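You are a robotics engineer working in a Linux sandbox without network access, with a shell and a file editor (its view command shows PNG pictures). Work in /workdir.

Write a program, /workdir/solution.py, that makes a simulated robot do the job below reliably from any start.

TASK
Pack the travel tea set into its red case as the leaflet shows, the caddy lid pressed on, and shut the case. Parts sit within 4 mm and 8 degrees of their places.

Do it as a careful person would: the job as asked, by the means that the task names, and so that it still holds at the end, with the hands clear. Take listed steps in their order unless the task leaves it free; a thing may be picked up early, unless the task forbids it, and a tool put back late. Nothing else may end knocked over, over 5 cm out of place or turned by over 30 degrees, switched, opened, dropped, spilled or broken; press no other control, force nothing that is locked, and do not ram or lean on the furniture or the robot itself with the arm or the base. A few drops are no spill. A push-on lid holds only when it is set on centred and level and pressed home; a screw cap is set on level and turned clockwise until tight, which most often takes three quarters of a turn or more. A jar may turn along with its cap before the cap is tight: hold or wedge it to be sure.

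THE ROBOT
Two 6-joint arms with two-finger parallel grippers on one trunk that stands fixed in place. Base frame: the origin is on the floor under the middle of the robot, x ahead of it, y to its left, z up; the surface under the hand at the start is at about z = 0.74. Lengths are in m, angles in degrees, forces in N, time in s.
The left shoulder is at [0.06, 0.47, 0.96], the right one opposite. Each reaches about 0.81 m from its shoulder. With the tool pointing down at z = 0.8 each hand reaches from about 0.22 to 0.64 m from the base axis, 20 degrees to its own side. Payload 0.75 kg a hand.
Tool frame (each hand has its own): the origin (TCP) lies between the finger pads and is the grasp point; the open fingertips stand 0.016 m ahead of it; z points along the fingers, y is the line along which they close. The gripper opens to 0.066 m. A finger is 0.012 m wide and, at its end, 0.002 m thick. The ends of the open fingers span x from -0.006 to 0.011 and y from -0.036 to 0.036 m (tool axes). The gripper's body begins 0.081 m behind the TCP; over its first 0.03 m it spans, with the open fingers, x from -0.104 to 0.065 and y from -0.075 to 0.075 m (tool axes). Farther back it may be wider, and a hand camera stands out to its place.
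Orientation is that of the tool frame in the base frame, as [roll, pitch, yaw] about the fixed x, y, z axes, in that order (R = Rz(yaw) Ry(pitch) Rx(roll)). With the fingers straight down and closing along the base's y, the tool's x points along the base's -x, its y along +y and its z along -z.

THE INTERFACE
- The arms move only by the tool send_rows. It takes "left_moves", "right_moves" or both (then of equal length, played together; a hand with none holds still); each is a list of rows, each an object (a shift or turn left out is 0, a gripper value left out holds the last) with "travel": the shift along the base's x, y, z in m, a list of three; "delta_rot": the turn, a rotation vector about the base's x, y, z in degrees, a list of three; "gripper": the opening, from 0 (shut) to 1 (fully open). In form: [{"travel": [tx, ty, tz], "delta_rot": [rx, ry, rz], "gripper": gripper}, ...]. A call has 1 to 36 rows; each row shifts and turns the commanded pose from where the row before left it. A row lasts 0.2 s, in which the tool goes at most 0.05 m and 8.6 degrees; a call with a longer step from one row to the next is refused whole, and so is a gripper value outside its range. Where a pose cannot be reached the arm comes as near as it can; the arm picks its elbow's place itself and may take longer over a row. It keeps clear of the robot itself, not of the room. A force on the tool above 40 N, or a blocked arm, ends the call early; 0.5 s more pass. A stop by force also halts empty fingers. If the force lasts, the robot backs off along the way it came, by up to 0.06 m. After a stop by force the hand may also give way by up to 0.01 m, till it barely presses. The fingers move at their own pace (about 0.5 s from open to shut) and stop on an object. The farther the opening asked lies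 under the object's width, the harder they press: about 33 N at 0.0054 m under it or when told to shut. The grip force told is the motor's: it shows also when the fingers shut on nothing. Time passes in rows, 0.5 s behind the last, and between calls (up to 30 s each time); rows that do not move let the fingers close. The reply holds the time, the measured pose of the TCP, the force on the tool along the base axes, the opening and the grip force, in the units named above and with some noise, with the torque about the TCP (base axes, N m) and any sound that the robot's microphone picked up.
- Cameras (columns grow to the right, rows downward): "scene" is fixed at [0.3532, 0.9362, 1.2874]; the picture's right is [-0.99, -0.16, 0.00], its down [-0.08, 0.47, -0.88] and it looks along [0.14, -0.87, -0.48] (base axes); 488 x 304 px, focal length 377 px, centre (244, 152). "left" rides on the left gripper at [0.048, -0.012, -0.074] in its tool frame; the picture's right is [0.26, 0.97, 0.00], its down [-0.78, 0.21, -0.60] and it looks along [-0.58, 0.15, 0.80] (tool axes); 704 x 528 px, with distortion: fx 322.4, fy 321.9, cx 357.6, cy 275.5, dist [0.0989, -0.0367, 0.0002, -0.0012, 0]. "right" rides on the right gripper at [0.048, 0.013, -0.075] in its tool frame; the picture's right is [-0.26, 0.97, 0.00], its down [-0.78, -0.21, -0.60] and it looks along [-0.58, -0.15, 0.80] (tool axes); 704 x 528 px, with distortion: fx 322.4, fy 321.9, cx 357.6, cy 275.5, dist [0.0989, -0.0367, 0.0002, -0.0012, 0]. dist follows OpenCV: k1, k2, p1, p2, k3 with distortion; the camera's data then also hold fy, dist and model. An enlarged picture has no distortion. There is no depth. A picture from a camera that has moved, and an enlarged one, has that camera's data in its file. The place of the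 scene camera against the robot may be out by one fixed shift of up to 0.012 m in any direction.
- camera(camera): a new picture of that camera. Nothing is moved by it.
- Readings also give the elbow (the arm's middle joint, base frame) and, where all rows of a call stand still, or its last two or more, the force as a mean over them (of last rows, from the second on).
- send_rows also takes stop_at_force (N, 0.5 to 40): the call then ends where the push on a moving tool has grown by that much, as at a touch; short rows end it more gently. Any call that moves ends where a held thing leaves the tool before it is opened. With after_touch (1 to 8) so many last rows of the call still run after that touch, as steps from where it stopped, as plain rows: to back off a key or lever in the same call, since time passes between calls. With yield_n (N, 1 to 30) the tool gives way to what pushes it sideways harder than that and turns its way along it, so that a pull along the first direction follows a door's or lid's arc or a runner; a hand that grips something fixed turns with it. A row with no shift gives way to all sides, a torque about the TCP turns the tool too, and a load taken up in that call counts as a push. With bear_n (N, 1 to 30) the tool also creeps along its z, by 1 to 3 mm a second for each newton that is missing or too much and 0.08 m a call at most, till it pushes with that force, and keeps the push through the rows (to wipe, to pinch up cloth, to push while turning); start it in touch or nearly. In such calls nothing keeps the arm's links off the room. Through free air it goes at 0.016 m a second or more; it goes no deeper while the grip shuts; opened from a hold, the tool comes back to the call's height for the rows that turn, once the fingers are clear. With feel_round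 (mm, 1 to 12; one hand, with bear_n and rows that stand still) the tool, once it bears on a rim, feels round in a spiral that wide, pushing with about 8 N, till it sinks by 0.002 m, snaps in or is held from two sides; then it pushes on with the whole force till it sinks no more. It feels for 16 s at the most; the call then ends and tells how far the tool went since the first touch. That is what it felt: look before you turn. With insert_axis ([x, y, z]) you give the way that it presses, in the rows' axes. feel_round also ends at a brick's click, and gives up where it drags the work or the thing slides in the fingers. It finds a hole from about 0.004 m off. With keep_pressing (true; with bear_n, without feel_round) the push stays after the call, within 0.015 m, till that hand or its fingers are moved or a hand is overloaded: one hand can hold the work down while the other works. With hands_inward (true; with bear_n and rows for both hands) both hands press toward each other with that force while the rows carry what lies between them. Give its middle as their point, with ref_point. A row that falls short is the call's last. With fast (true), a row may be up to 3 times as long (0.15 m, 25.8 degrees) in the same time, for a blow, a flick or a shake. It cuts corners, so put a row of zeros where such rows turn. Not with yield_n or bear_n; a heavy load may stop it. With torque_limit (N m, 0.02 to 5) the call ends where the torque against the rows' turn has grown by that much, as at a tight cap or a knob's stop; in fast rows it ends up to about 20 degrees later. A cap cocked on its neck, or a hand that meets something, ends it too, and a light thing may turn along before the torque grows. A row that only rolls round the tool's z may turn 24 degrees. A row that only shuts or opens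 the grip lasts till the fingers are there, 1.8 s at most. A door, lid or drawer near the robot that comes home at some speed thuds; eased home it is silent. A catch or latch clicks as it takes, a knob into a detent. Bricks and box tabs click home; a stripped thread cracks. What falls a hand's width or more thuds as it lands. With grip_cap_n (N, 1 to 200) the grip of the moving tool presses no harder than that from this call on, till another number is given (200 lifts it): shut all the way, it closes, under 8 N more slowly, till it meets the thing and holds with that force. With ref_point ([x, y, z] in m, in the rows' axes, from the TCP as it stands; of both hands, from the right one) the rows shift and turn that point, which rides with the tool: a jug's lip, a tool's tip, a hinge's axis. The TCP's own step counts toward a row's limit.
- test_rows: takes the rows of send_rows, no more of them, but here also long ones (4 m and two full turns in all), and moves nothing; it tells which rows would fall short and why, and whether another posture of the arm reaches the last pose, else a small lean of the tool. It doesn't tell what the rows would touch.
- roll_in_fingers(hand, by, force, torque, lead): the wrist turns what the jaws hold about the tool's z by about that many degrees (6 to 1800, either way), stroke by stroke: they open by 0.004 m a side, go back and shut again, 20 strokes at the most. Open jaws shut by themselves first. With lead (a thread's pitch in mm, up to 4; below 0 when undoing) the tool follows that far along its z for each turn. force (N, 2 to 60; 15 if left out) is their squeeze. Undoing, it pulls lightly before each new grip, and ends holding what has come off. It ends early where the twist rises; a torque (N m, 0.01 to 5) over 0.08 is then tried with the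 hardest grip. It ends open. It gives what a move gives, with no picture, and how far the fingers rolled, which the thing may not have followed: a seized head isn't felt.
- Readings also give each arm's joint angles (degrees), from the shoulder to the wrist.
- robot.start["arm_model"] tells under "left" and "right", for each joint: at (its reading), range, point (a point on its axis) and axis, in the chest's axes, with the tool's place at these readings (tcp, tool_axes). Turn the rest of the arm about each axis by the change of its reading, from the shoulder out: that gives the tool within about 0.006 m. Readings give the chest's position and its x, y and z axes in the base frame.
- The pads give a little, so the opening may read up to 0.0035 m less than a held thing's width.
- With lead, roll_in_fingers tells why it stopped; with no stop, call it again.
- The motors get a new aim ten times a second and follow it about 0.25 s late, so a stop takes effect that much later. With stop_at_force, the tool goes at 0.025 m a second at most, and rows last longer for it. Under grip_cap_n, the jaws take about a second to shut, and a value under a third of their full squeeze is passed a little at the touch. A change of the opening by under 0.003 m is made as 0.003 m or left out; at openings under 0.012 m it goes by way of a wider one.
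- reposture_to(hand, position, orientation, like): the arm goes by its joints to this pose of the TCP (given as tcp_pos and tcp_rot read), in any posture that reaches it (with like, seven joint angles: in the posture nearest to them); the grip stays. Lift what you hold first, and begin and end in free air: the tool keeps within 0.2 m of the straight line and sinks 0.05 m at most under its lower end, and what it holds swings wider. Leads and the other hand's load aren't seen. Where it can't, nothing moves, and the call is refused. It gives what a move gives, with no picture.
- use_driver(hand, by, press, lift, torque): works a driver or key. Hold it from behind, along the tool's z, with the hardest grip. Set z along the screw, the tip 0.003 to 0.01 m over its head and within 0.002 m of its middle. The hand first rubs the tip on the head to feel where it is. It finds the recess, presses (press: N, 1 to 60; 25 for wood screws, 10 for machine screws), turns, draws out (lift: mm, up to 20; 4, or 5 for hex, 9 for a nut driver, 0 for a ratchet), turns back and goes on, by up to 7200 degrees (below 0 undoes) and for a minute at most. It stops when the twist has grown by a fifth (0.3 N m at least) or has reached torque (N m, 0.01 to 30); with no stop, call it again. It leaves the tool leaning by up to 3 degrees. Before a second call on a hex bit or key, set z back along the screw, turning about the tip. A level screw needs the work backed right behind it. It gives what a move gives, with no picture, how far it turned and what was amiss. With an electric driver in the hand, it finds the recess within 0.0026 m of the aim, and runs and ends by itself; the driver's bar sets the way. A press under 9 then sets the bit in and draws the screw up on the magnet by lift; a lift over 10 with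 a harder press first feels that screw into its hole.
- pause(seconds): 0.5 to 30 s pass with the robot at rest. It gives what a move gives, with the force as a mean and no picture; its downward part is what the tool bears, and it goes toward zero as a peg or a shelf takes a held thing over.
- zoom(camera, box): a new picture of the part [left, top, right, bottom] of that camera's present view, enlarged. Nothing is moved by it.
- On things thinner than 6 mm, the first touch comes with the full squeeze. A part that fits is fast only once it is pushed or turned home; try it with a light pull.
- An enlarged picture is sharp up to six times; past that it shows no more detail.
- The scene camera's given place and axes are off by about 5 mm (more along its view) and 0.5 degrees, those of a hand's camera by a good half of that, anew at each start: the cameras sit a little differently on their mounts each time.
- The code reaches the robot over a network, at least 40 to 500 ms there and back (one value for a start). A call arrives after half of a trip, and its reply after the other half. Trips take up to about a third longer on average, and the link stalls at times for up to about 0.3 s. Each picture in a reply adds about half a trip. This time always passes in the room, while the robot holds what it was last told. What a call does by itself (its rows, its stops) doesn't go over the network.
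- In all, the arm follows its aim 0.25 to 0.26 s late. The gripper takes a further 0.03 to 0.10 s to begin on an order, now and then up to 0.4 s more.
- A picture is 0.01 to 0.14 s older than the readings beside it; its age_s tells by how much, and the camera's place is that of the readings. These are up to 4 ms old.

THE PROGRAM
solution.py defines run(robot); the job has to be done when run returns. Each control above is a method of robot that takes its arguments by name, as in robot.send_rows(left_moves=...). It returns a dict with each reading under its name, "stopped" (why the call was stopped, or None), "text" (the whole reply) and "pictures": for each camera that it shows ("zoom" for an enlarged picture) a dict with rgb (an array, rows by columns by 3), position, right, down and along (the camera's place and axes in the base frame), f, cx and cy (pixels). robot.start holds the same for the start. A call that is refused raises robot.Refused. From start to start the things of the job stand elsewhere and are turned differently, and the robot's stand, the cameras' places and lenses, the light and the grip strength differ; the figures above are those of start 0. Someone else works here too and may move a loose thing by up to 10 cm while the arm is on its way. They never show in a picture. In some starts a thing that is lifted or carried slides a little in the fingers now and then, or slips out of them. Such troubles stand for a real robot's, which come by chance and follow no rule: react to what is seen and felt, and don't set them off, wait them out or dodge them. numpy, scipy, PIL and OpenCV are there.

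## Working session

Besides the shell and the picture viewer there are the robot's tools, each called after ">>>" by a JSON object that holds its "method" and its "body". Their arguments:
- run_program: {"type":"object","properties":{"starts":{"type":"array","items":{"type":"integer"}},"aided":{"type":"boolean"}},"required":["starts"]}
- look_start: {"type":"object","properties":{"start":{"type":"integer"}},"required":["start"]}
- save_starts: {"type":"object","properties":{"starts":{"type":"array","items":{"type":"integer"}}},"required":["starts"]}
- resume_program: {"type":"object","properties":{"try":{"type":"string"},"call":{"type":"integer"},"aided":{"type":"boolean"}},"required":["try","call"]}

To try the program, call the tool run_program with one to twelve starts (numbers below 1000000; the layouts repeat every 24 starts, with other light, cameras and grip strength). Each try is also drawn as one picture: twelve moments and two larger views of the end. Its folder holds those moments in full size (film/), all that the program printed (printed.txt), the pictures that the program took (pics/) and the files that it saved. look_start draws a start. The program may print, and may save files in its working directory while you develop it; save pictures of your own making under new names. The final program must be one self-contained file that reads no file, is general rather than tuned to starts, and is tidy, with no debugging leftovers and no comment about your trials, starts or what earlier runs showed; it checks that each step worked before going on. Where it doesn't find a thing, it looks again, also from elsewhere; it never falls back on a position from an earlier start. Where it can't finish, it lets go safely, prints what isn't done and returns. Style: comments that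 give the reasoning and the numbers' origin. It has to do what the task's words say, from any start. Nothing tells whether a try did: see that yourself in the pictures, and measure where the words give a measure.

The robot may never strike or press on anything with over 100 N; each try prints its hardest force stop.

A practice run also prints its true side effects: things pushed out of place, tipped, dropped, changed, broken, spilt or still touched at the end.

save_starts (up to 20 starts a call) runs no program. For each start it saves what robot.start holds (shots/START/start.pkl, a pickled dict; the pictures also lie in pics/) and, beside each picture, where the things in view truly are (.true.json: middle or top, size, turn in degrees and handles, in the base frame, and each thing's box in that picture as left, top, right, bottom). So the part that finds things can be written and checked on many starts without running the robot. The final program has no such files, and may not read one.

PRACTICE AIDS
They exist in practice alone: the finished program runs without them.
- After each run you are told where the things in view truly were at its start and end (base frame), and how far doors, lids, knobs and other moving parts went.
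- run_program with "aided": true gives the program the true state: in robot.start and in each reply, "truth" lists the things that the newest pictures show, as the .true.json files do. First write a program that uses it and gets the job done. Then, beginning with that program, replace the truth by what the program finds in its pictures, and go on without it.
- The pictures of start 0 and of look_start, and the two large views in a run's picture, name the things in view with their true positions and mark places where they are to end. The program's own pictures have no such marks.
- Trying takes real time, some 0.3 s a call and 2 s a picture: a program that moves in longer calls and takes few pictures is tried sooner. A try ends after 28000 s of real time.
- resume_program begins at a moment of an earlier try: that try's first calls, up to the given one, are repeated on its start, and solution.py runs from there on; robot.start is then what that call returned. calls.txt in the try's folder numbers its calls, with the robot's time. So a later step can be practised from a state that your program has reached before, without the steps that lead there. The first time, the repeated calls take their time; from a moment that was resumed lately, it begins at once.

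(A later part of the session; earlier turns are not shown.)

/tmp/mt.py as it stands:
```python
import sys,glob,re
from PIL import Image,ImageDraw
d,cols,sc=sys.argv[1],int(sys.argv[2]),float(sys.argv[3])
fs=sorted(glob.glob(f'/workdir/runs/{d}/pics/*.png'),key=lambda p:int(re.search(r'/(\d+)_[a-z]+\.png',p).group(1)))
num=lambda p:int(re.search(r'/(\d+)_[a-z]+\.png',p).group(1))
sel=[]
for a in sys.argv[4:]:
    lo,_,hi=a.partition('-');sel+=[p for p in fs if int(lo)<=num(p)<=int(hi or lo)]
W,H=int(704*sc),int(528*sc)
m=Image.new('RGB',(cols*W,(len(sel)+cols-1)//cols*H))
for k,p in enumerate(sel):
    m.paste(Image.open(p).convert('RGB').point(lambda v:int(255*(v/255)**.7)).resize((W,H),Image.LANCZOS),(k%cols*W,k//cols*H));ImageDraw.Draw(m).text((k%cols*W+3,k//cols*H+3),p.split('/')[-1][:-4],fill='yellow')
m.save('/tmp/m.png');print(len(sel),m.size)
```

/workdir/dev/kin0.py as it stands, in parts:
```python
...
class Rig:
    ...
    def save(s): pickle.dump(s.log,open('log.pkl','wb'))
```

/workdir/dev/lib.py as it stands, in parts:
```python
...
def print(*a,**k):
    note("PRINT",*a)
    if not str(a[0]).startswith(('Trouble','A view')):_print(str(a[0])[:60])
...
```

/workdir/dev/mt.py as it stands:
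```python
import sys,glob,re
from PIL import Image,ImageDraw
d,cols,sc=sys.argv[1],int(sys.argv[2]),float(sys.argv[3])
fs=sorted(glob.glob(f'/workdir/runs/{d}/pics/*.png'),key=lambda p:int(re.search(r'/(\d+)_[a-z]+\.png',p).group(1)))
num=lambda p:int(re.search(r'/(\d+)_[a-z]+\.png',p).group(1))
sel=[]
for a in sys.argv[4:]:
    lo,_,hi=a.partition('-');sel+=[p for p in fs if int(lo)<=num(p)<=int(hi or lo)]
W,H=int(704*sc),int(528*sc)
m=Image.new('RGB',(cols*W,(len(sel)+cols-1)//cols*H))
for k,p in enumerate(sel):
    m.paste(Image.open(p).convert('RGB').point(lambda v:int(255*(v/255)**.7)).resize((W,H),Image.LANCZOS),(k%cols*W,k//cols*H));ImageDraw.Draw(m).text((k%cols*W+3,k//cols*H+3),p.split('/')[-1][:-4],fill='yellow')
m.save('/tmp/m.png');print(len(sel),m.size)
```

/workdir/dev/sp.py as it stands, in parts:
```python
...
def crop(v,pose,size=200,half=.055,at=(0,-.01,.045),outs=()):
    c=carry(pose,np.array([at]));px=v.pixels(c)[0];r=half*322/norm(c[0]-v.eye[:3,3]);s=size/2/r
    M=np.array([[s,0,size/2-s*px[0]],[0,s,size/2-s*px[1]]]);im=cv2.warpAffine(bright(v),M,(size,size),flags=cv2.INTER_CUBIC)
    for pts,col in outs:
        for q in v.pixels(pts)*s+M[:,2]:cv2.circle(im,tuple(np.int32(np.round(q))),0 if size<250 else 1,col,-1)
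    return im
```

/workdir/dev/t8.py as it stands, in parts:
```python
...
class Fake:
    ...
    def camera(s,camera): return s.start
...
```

View /tmp/m.png

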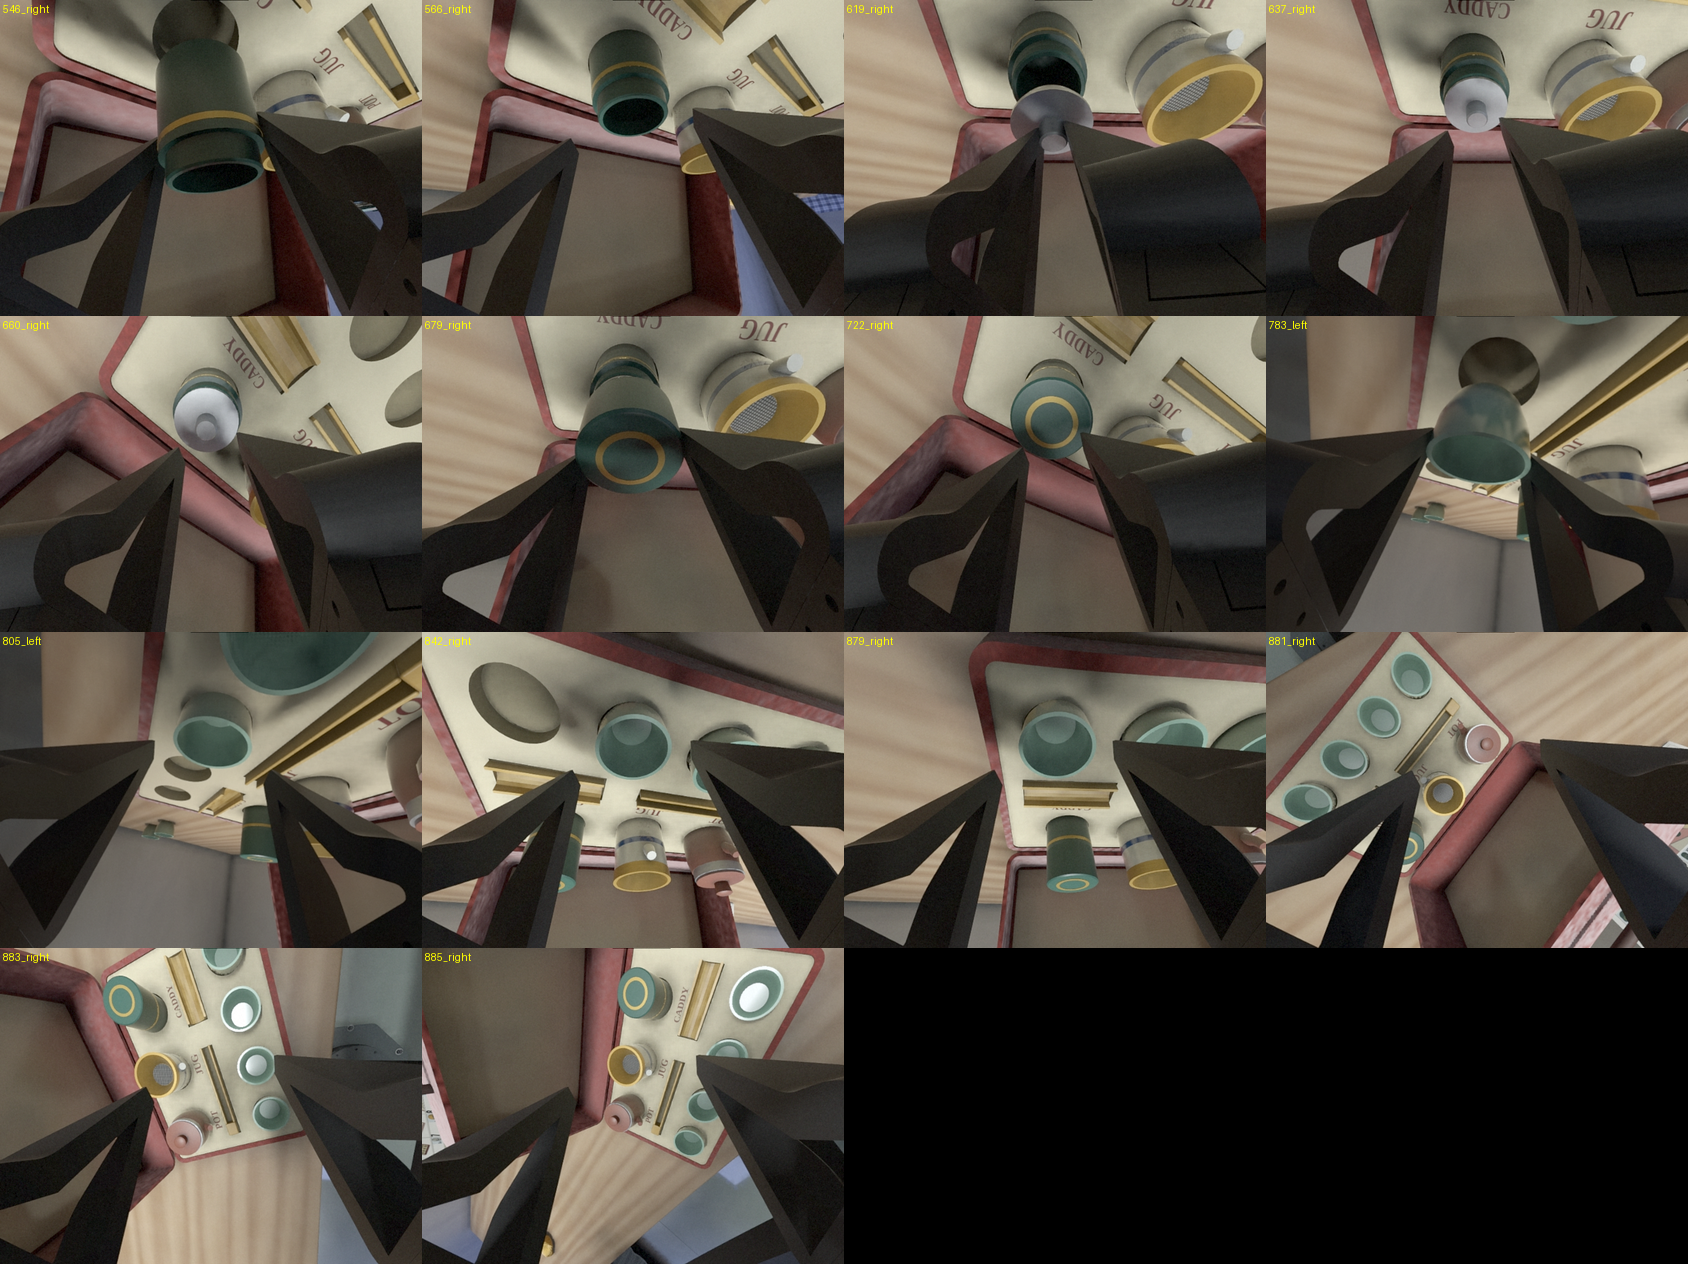

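```bash
cd /workdir && ls runs/064_start152/film; tail -62 runs/064_start152/calls.txt | tr '\n' ';'
```

```text
00_0s.png
01_51s.png
02_95s.png
03_126s.png
04_208s.png
05_290s.png
06_406s.png
07_562s.png
08_778s.png
09_912s.png
10_1067s.png
11_1225s.png
811 1129.3 s send_rows;812 1130.1 s send_rows;813 1131.0 s send_rows;814 1131.8 s send_rows;815 1132.6 s send_rows;816 1133.5 s send_rows;817 1134.3 s send_rows;818 1135.1 s send_rows;819 1136.0 s send_rows;820 1136.8 s send_rows;821 1137.6 s send_rows;822 1138.5 s send_rows;823 1139.7 s send_rows;824 1141.5 s send_rows;825 1143.4 s send_rows;826 1143.5 s camera;827 1147.2 s send_rows;828 1147.3 s camera;829 1152.0 s send_rows;830 1152.2 s camera;831 1155.0 s send_rows;832 1155.1 s camera;833 1161.6 s send_rows;834 1163.7 s send_rows;835 1165.1 s send_rows;836 1168.1 s send_rows;837 1169.9 s send_rows;838 1171.8 s send_rows;839 1173.6 s send_rows;840 1175.3 s send_rows;841 1176.9 s send_rows;842 1178.8 s send_rows;843 1180.4 s send_rows;844 1182.0 s send_rows;845 1183.7 s send_rows;846 1185.3 s send_rows;847 1186.9 s send_rows;848 1188.7 s send_rows;849 1190.5 s send_rows;850 1192.4 s send_rows;851 1194.2 s send_rows;852 1196.6 s send_rows;853 1199.0 s send_rows;854 1199.9 s send_rows;855 1201.1 s send_rows;856 1203.1 s send_rows;857 1206.9 s send_rows;858 1208.5 s send_rows;859 1209.4 s send_rows;860 1210.2 s send_rows;861 1211.0 s send_rows;862 1211.9 s send_rows;863 1212.7 s send_rows;864 1213.5 s send_rows;865 1214.3 s send_rows;866 1215.2 s send_rows;867 1216.0 s send_rows;868 1217.0 s send_rows;869 1218.8 s send_rows;870 1220.3 s send_rows;871 1223.5 s send_rows;872 1225.0 s send_rows;
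```

View /workdir/runs/064_start152/film.png

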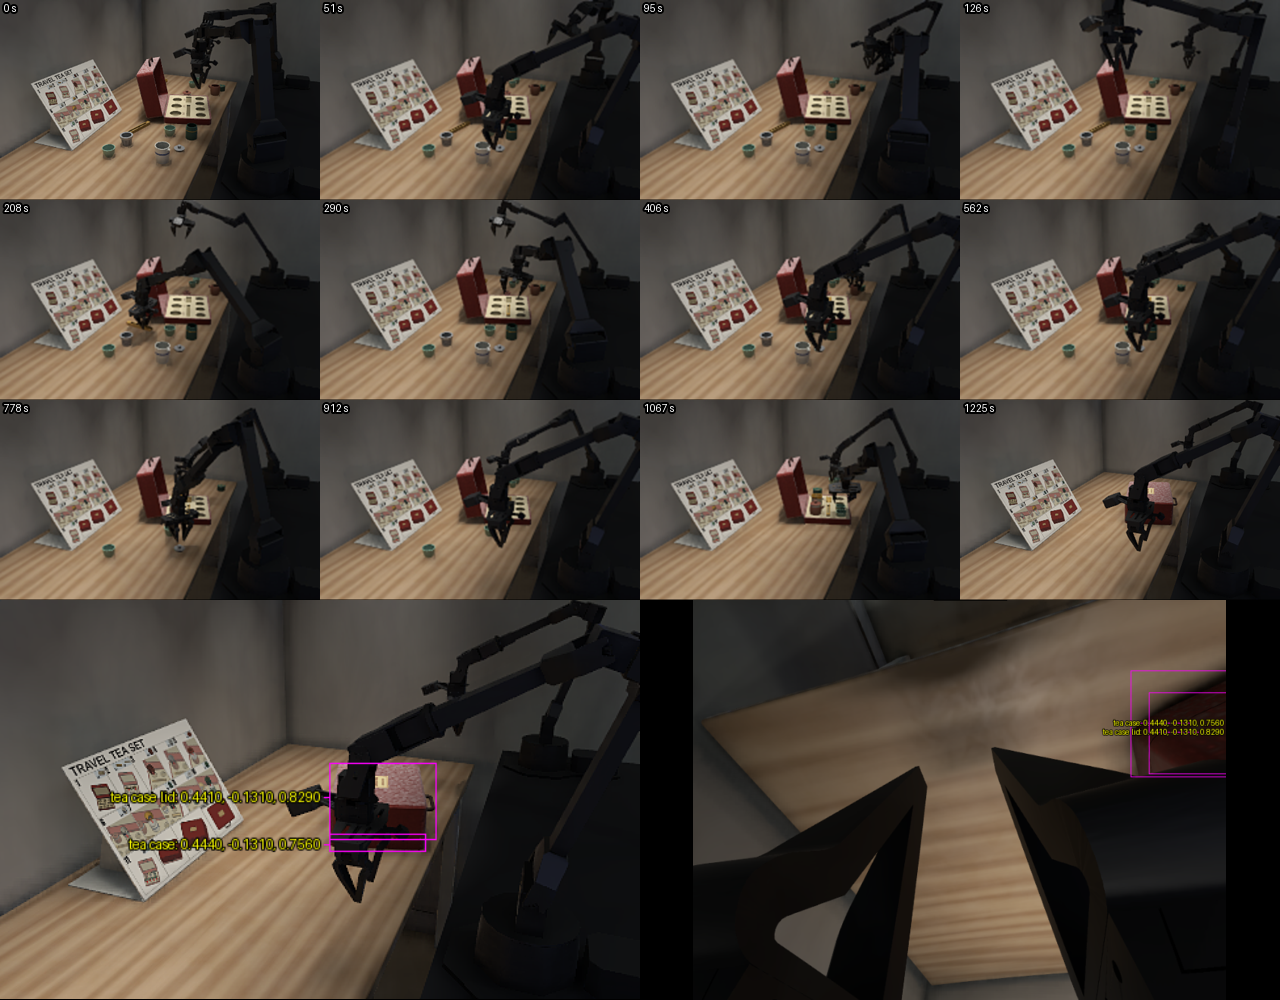

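```bash
cd /workdir && cat > solution.py <<'EOF'
def run(robot):
    for k in ('text',):
        print(robot.start.get(k, '')[:900])
EOF
```

```text
(no output)
```

>>> {"method": "resume_program", "body": {"try": "064_start152", "call": 856}}

```text
start 152: the program ran to its end; ended at 1203 s after 0 calls; force stops 0; side effects: none; picture: runs/065_start152/film.png
truly, at the start (base frame, m): tea case middle [0.448, -0.129, 0.756], turned -74.0 degrees; clay teapot middle [0.372, -0.426, 0.769], turned 101.0 degrees; infuser basket middle [0.583, 0.288, 0.762], turned -93.0 degrees; teapot lid middle [0.526, -0.374, 0.752], turned 102.0 degrees; porcelain jug middle [0.4, 0.344, 0.774], turned -114.0 degrees; small tea caddy middle [0.352, 0.136, 0.77], turned 108.0 degrees; caddy stopper middle [0.369, 0.247, 0.75], turned 78.0 degrees; small tea cup middle [0.446, 0.147, 0.758], turned 155.0 degrees; small tea cup middle [0.607, 0.385, 0.758], turned 22.0 degrees; small tea cup middle [0.529, -0.51, 0.758], turned 19.0 degrees; small tea cup middle [0.526, -0.592, 0.758], turned -4.0 degrees; bamboo tongs middle [0.595, 0.151, 0.748], turned 72.0 degrees; bamboo scoop middle [0.752, -0.302, 0.748], turned 80.0 degrees; caddy lid middle [0.345, -0.519, 0.756], turned -165.0 degrees; tea case lid middle [0.634, -0.076, 0.874], turned to 102.0 degrees (shut 0.0, open 102.0)
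truly, at the end (base frame, m): tea case middle [0.444, -0.131, 0.756], turned -74.0 degrees; infuser basket middle [0.472, -0.02, 0.798], turned -126.0 degrees; porcelain jug middle [0.493, -0.112, 0.787], turned -70.0 degrees; small tea caddy middle [0.524, -0.194, 0.784], turned 108.0 degrees; caddy stopper middle [0.524, -0.194, 0.817], turned 31.0 degrees; small tea cup middle [0.371, -0.113, 0.772], turned 93.0 degrees; bamboo tongs middle [0.425, -0.076, 0.771], turned -74.0 degrees; tea case lid middle [0.441, -0.131, 0.829], turned to -0.0 degrees (shut 0.0, open 102.0)
truly, parts that move: tea case lid turns from 0 (shut) to 102 (open) degrees: 102 at the start, -0 to 102 on the way, -0 at the end
clock: 1203.1
left_tcp_pos: [0.2935, 0.4774, 0.921]
left_tcp_rot: [178.3, -1.3, -179.0]
left_force: [0.7, -0.1, -0.2]
left_torque: [-0.01, -0.03, -0.02]
left_opening: 0.0612
left_finger_force: 0.1
left_joint angles: [-0.3, -15.9, 0.0, 134.6, -1.9, 62.7, 1.5]
left_elbow: [0.0349, 0.47, 1.265]
right_tcp_pos: [0.2868, -0.174, 0.8282]
right_tcp_rot: [-146.6, 4.8, -78.9]
right_force: [1.7, 3.0, -4.8]
right_torque: [0.24, 0.11, 0.23]
right_opening: 0.0201
right_finger_force: 0.0
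right_joint angles: [65.1, 11.6, 0.0, 134.0, -68.7, 25.7, 26.8]
right_elbow: [0.11, -0.3619, 1.2421]
right joints allow a turn about the tool's z of: [150.0, -200.0]
chest position: [-0.0, 0.0002, 0.9601]
chest axes: [[1.0, 0.0, 0.0], [0.0, 1.0, 0.0], [0.0, 0.0, 1.0]]
```

```bash
cd /workdir; cp solution.py dev/null.py; cp keep/solution_c.py solution.py
```

```text
(no output)
```

```bash
cd /workdir && md5sum solution.py && python3 - <<'EOF'
from PIL import Image
d='runs/064_start152/pics/'
sel=[('527_right',(230,60,490,260)),('619_right',(440,20,700,220)),('842_right',(230,280,430,440)),('881_right',(220,190,380,320)),('883_right',(180,140,360,280)),('885_right',(270,130,430,260))]
m=Image.new('RGB',(1500,780))
for k,(n,b) in enumerate(sel):
    m.paste(Image.open(d+n+'.png').convert('RGB').crop(b).point(lambda v:int(255*(v/255)**.7)).resize((500,390),Image.LANCZOS),(k%3*500,k//3*390))
m.save('/tmp/m.png')
EOF
```

```text
dbd2ec0f683a87cf98286fa178beb11f  solution.py
```

View /tmp/m.png

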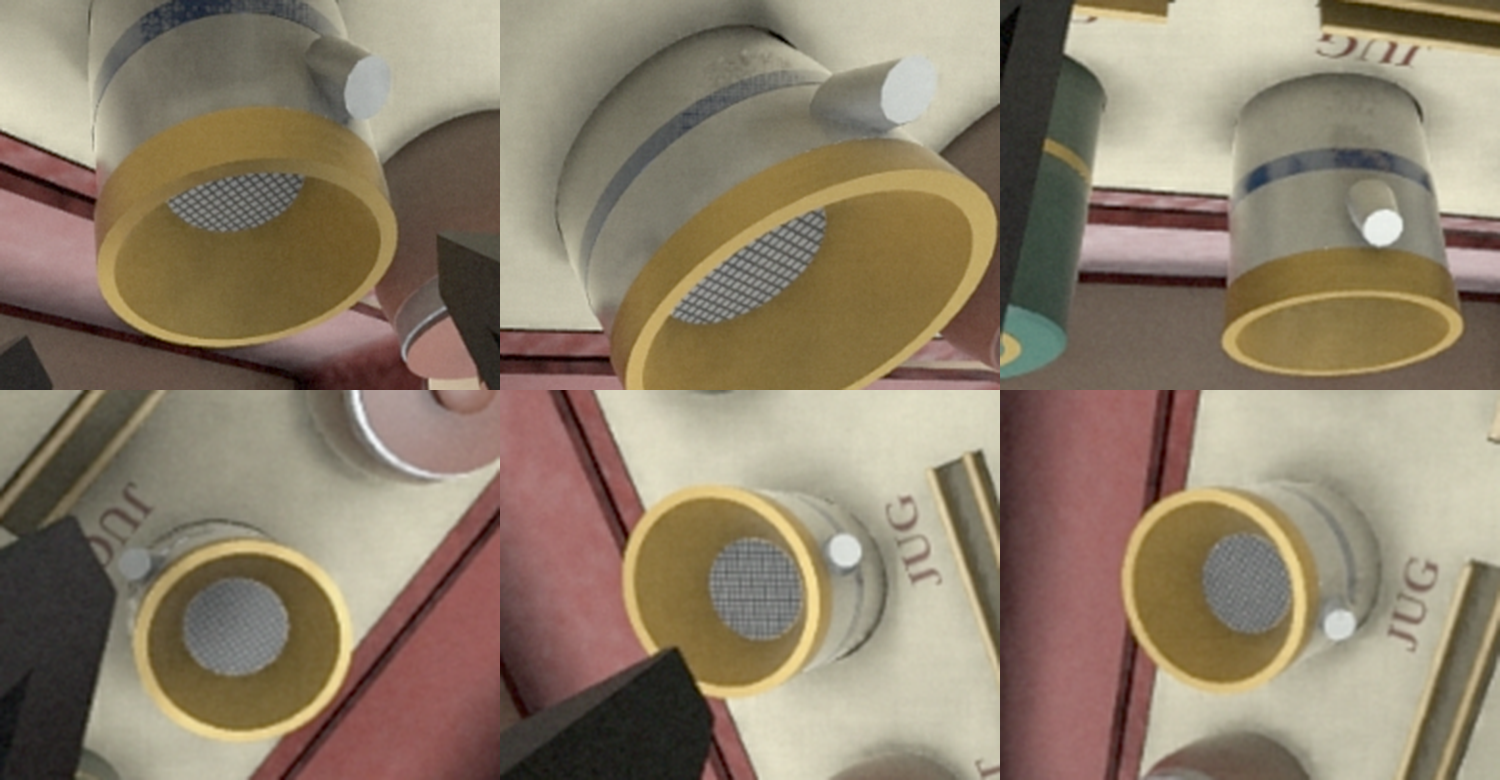

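```bash
cd /workdir && cat > dev/probe.py <<'EOF'
def run(robot):
    def say(tag, r):
        print(tag, [(t['name'], t.get('centre'), t.get('tilt')) for t in r.get('truth', []) if 'strain' in t['name']])
    say('start', robot.start)
    for c in ('scene', 'right', 'left'):
        say(c, robot.camera(camera=c))
    robot.send_rows(right_moves=[{'travel': [-0.004, -0.002, 0.012]}] * 18)
    for c in ('scene', 'right', 'left'):
        say(c, robot.camera(camera=c))
EOF
cp dev/probe.py solution.py
```

```text
(no output)
```

>>> {"method": "resume_program", "body": {"try": "064_start152", "call": 856, "aided": true}}

```text
start 152: the program ran to its end; ended at 1208 s after 7 calls; force stops 0; side effects: none; picture: runs/066_start152/film.png
truly, at the start (base frame, m): tea case middle [0.448, -0.129, 0.756], turned -74.0 degrees; clay teapot middle [0.372, -0.426, 0.769], turned 101.0 degrees; infuser basket middle [0.583, 0.288, 0.762], turned -93.0 degrees; teapot lid middle [0.526, -0.374, 0.752], turned 102.0 degrees; porcelain jug middle [0.4, 0.344, 0.774], turned -114.0 degrees; small tea caddy middle [0.352, 0.136, 0.77], turned 108.0 degrees; caddy stopper middle [0.369, 0.247, 0.75], turned 78.0 degrees; small tea cup middle [0.446, 0.147, 0.758], turned 155.0 degrees; small tea cup middle [0.607, 0.385, 0.758], turned 22.0 degrees; small tea cup middle [0.529, -0.51, 0.758], turned 19.0 degrees; small tea cup middle [0.526, -0.592, 0.758], turned -4.0 degrees; bamboo tongs middle [0.595, 0.151, 0.748], turned 72.0 degrees; bamboo scoop middle [0.752, -0.302, 0.748], turned 80.0 degrees; caddy lid middle [0.345, -0.519, 0.756], turned -165.0 degrees; tea case lid middle [0.634, -0.076, 0.874], turned to 102.0 degrees (shut 0.0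, open 102.0)
truly, at the end (base frame, m): tea case middle [0.444, -0.131, 0.756], turned -74.0 degrees; tea case lid middle [0.441, -0.131, 0.829], turned to -0.0 degrees (shut 0.0, open 102.0)
truly, parts that move: tea case lid turns from 0 (shut) to 102 (open) degrees: 102 at the start, -0 to 102 on the way, -0 at the end
start []
scene []
right []
left []
scene []
right []
left []
```

```bash
cd /workdir; cp keep/solution_c.py solution.py
```

```text
(no output)
```

```bash
cd /workdir && ls runs/064_start157/pics/*.png | sed 's/.*\///; s/.png//' | sort -n | sed -n 38,125p | tr '\n' ' '; echo; ls runs/064_start151/pics/*.png | sed 's/.*\///; s/.png//' | sort -n | tail -22 | tr '\n' ' '; python3 dev/mt.py 064_start157 8 0.32 95-420
```

```text
088_right 091_right 093_right 096_left 103_left 106_left 109_left 124_left 127_left 135_left 138_left 142_left 159_left 161_right 186_right 190_left 198_left 201_left 205_left 235_left 237_left 239_left 242_left 250_left 253_left 255_left 283_left 285_left 287_left 290_left 299_left 302_left 327_left 331_left 333_left 343_left 346_left 349_left 366_left 368_left 370_left 373_left 375_left 381_left 384_left 388_left 416_left 418_left 421_left 425_left 427_left 429_left 431_left 434_right 443_right 446_right 450_right 452_right 454_right 456_right 460_left 468_left 471_left 474_left 490_left 492_left 494_left 496_left 498_left 503_left 505_left 507_left 509_left 511_left 518_left 521_left 525_left 544_left 546_left 548_left 550_left 552_left 554_left 556_right 564_right 567_right 571_right 601_right 
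771_right 794_right 796_right 805_right 808_right 810_right 829_right 831_right 833_right 836_right 869_right 871_right 881_right 883_right 892_right 894_right 904_right 906_right 917_right 919_right 927_right 929_right 45 (1800, 1008)
```

View /tmp/m.png

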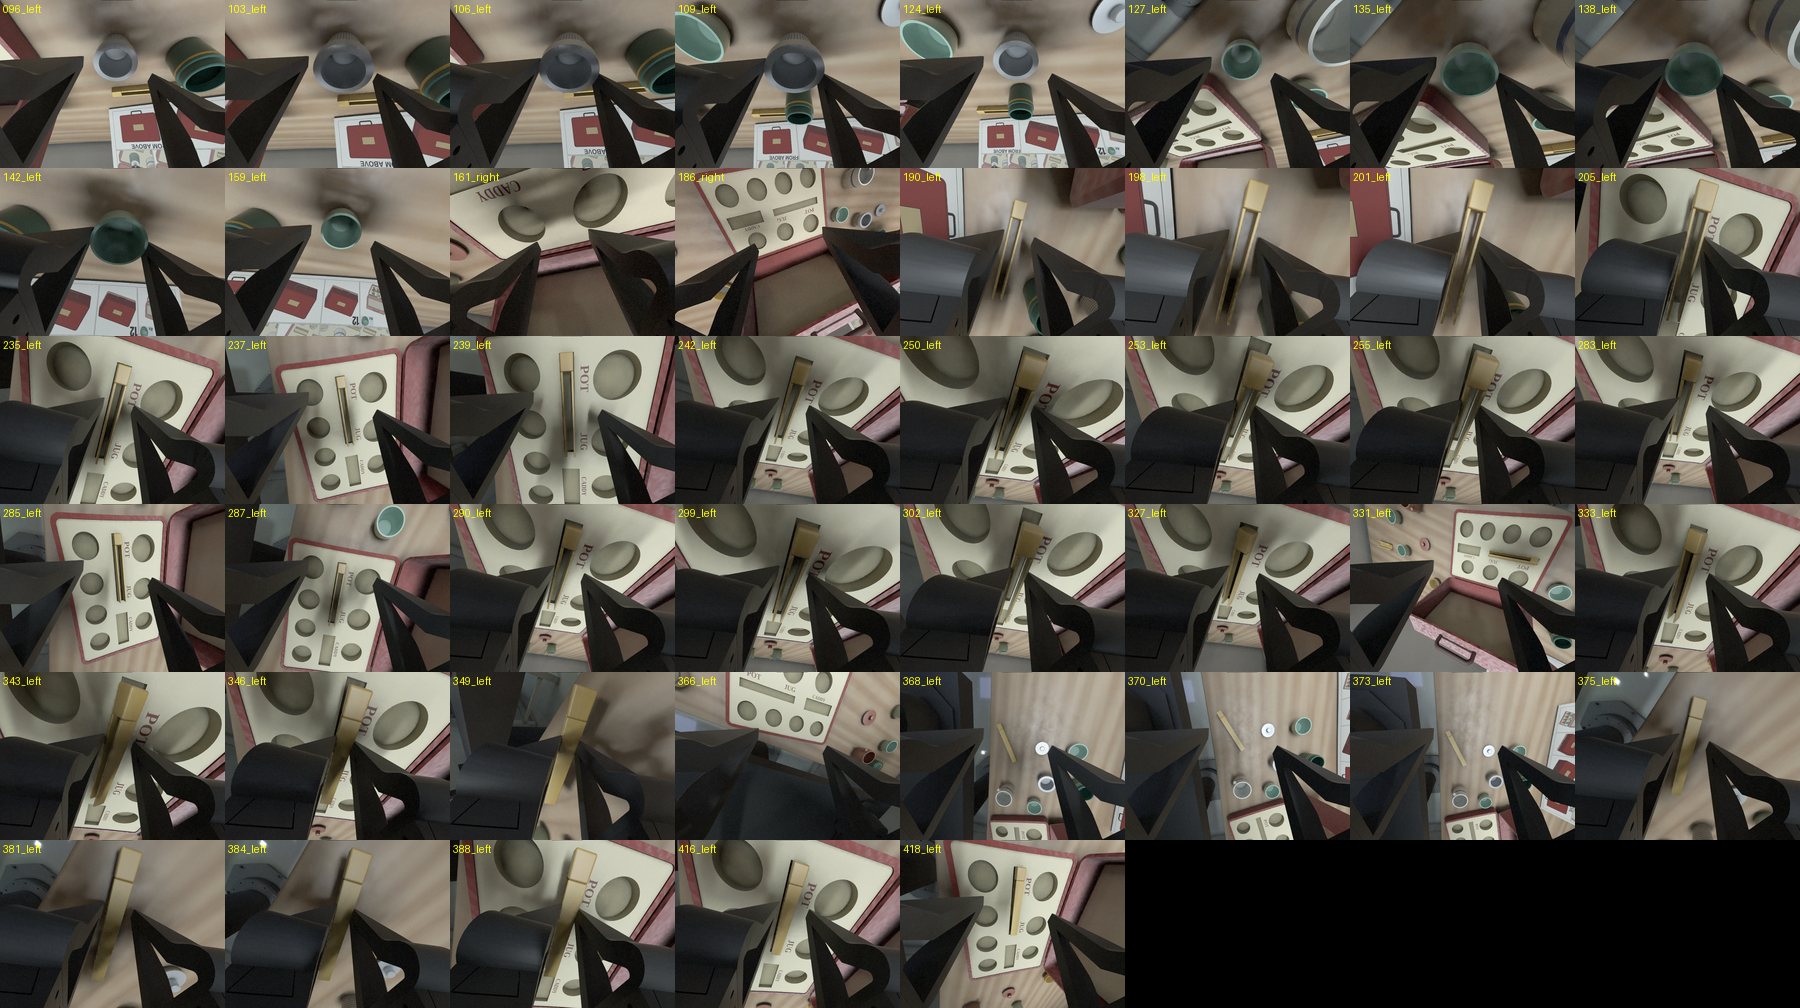

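```bash
cd /workdir && python3 dev/mt.py 064_start157 8 0.32 421-565; cp /tmp/m.png /tmp/m1.png; python3 - <<'EOF'
from PIL import Image
d='/workdir/runs/064_start157/pics/'
sel=['205_left','235_left','239_left','242_left','255_left','283_left','285_left','299_left','302_left','327_left']
m=Image.new('RGB',(1800,1000))
for k,n in enumerate(sel):
    m.paste(Image.open(d+n+'.png').convert('RGB').crop((220,10,520,427)).point(lambda v:int(255*(v/255)**.7)).resize((360,500),Image.LANCZOS),(k%5*360,k//5*500))
m.save('/tmp/m.png')
EOF
```

```text
37 (1800, 840)
```

View /tmp/m1.png

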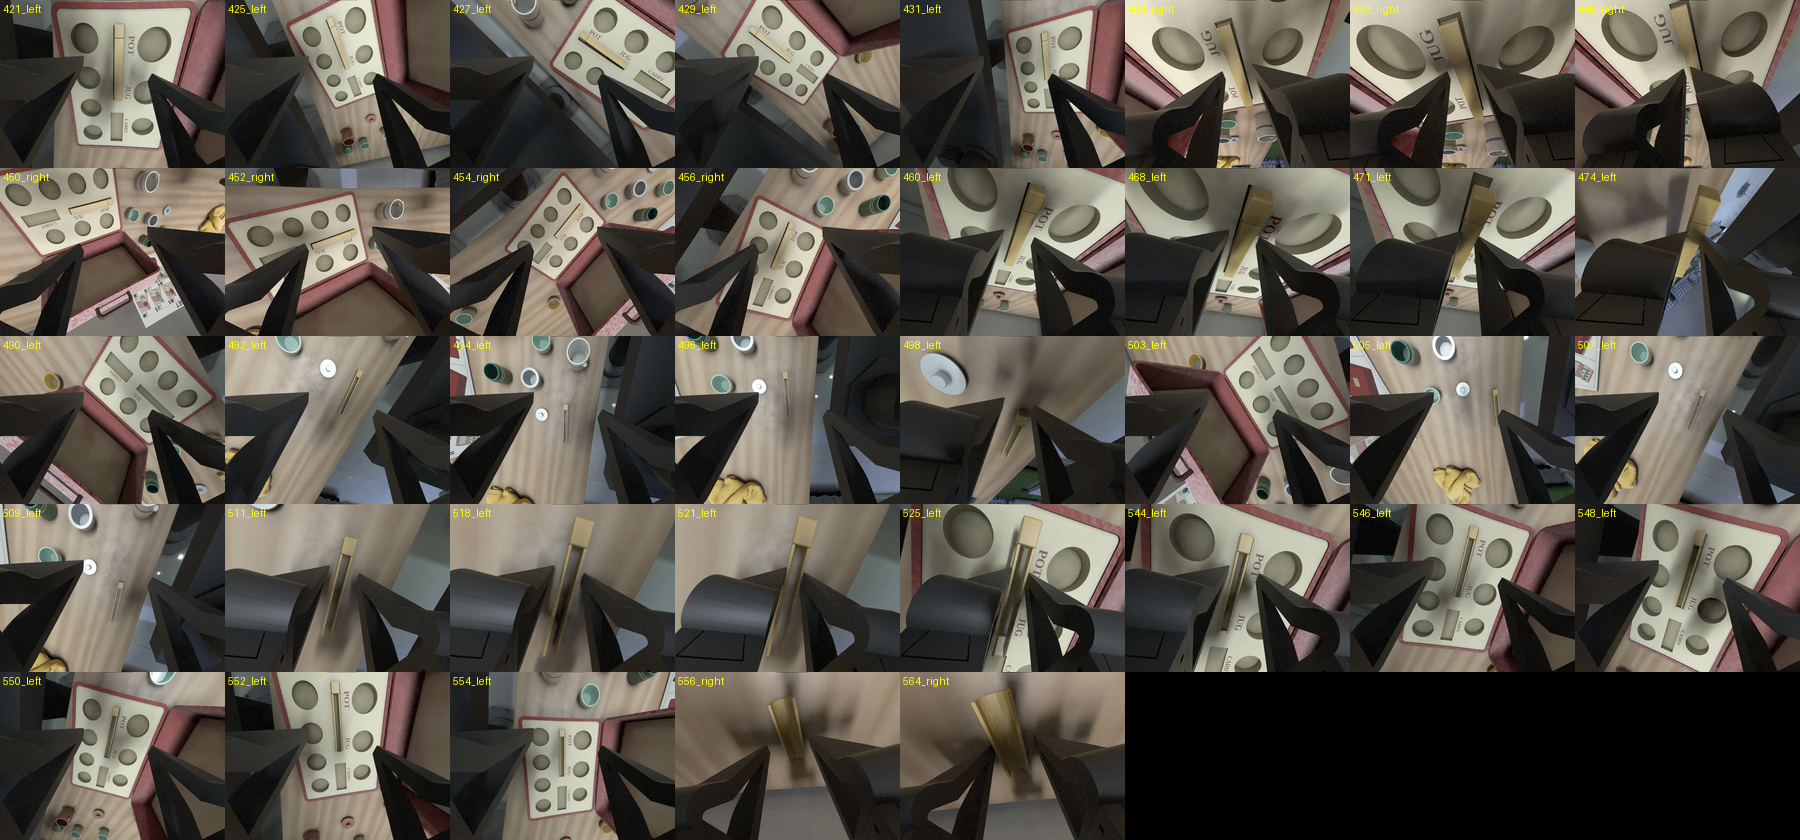

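View /tmp/m.png

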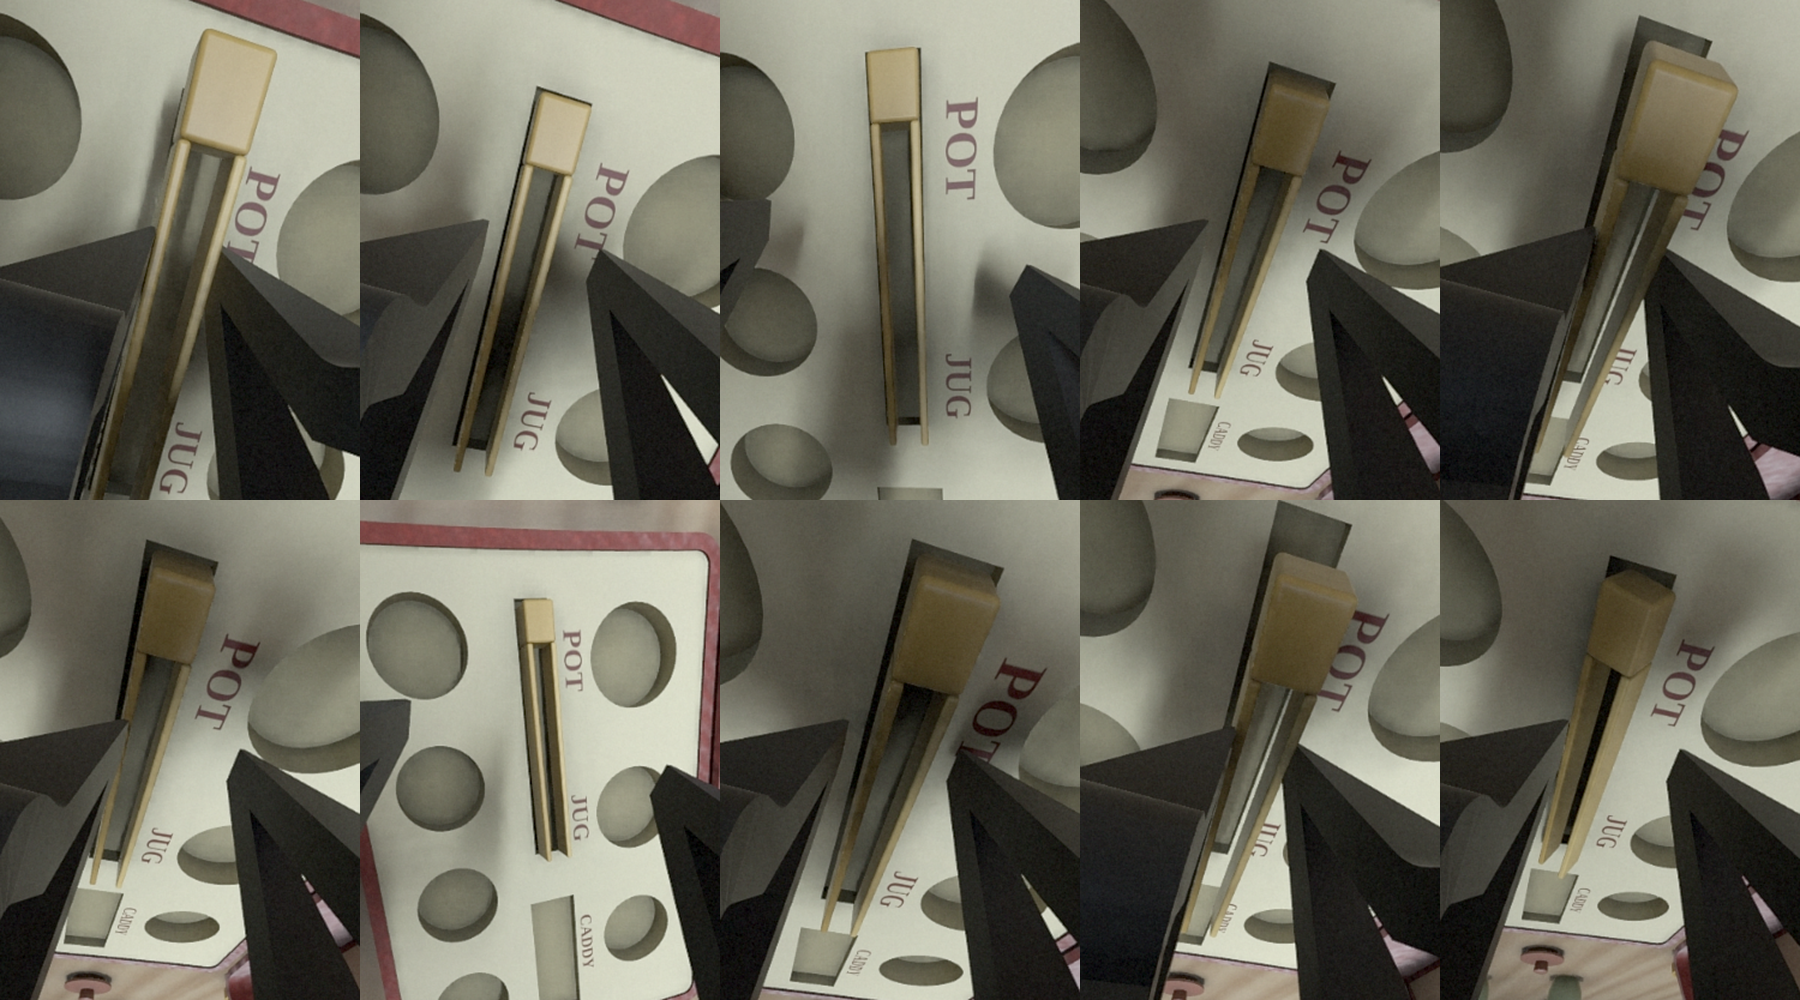

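```bash
cd /workdir && python3 dev/mt.py 064_start151 6 0.42 831-930; cp /tmp/m.png /tmp/m1.png; awk '$1>=770' runs/064_start151/calls.txt | sed 's/ s send_rows//' | head -50 | tr '\n' ';'; grep -n "def lid_outline" -A22 src/20_things.py
```

```text
15 (1770, 663)
770 1244.9;771 1245.9;772 1246.9;773 1247.9;774 1248.9;775 1250.3;776 1252.3;777 1254.3;778 1254.6 s camera;779 1258.0;780 1258.3 s camera;781 1261.2;782 1261.5 s camera;783 1265.7;784 1266.0 s camera;785 1273.7;786 1275.9;787 1277.5;788 1279.1;789 1280.7;790 1283.7;791 1285.7;792 1287.7;793 1289.7;794 1291.5;795 1293.4;796 1295.2;797 1297.1;798 1298.9;799 1300.7;800 1302.5;801 1304.3;802 1306.3;803 1308.3;804 1310.5;805 1312.6;806 1315.8;807 1319.1;808 1320.2;809 1321.6;810 1323.8;811 1327.9;812 1328.9;813 1330.3;814 1332.7;815 1335.6;816 1335.9 s camera;817 1338.9;818 1339.2 s camera;819 1342.5;40:def lid_outline():
41-    """The twelve edges of the lid, each facing the way of either side that it bounds."""
42-    half = np.r_[CASE_HALF, LID_DEPTH / 2]
43-    middle, axes = np.array([0, -HINGE[1], half[2]]), np.diag(half)
44-    return np.concatenate([line(middle + one * axes[i] + other * axes[j] - axes[3 - i - j],
45-                                middle + one * axes[i] + other * axes[j] + axes[3 - i - j], 12 * MM, one * axes[i])
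46-                           for i in range(3) for j in range(3) if i != j for one in (-1, 1) for other in (-1, 1)])
47-
48-
49-def case_solids(case, angle=LID_OPEN):
50-    """The tray, then the hollow lid: four walls, its padded top and the handle."""
51-    x, y, wall, pad = CASE_HALF[0], -2 * CASE_HALF[1] - MM, 8 * MM, 58 * MM
52-    pieces = [((-x, y, 0), (wall - x, 0, LID_DEPTH)), ((x - wall, y, 0), (x, 0, LID_DEPTH)),
53-              ((-x, y, 0), (x, y + wall, LID_DEPTH)), ((-x, -wall, 0), (x, 0, LID_DEPTH)),
54-              ((-x, y, pad), (x, 0, LID_DEPTH)),
55-              (HANDLE - np.array([46, 5, 5]) * MM, HANDLE + np.array([46, 27, 5]) * MM)]
56-    tray = Solid.between(case, (*-CASE_HALF, TABLE - FOAM_TOP), (*CASE_HALF, HINGE[2]))
57-    return [tray] + [Solid.between(lid_pose(case, angle), *piece) for piece in pieces]
58-
59-
60-# Each part's hue: the logarithms of red and of blue over green, with the foam taken as white.
61-HUES = {'tongs': (0.13, -0.2), 'scoop': (0.15, -0.3), 'teapot': (0.34, 0), 'basket': (-0.04, 0.16),
62-        'teapot lid': (0.27, 0.05), 'jug': (-0.02, 0.1), 'strainer': (0.18, -0.39), 'caddy': (-0.24, 0.02),
```

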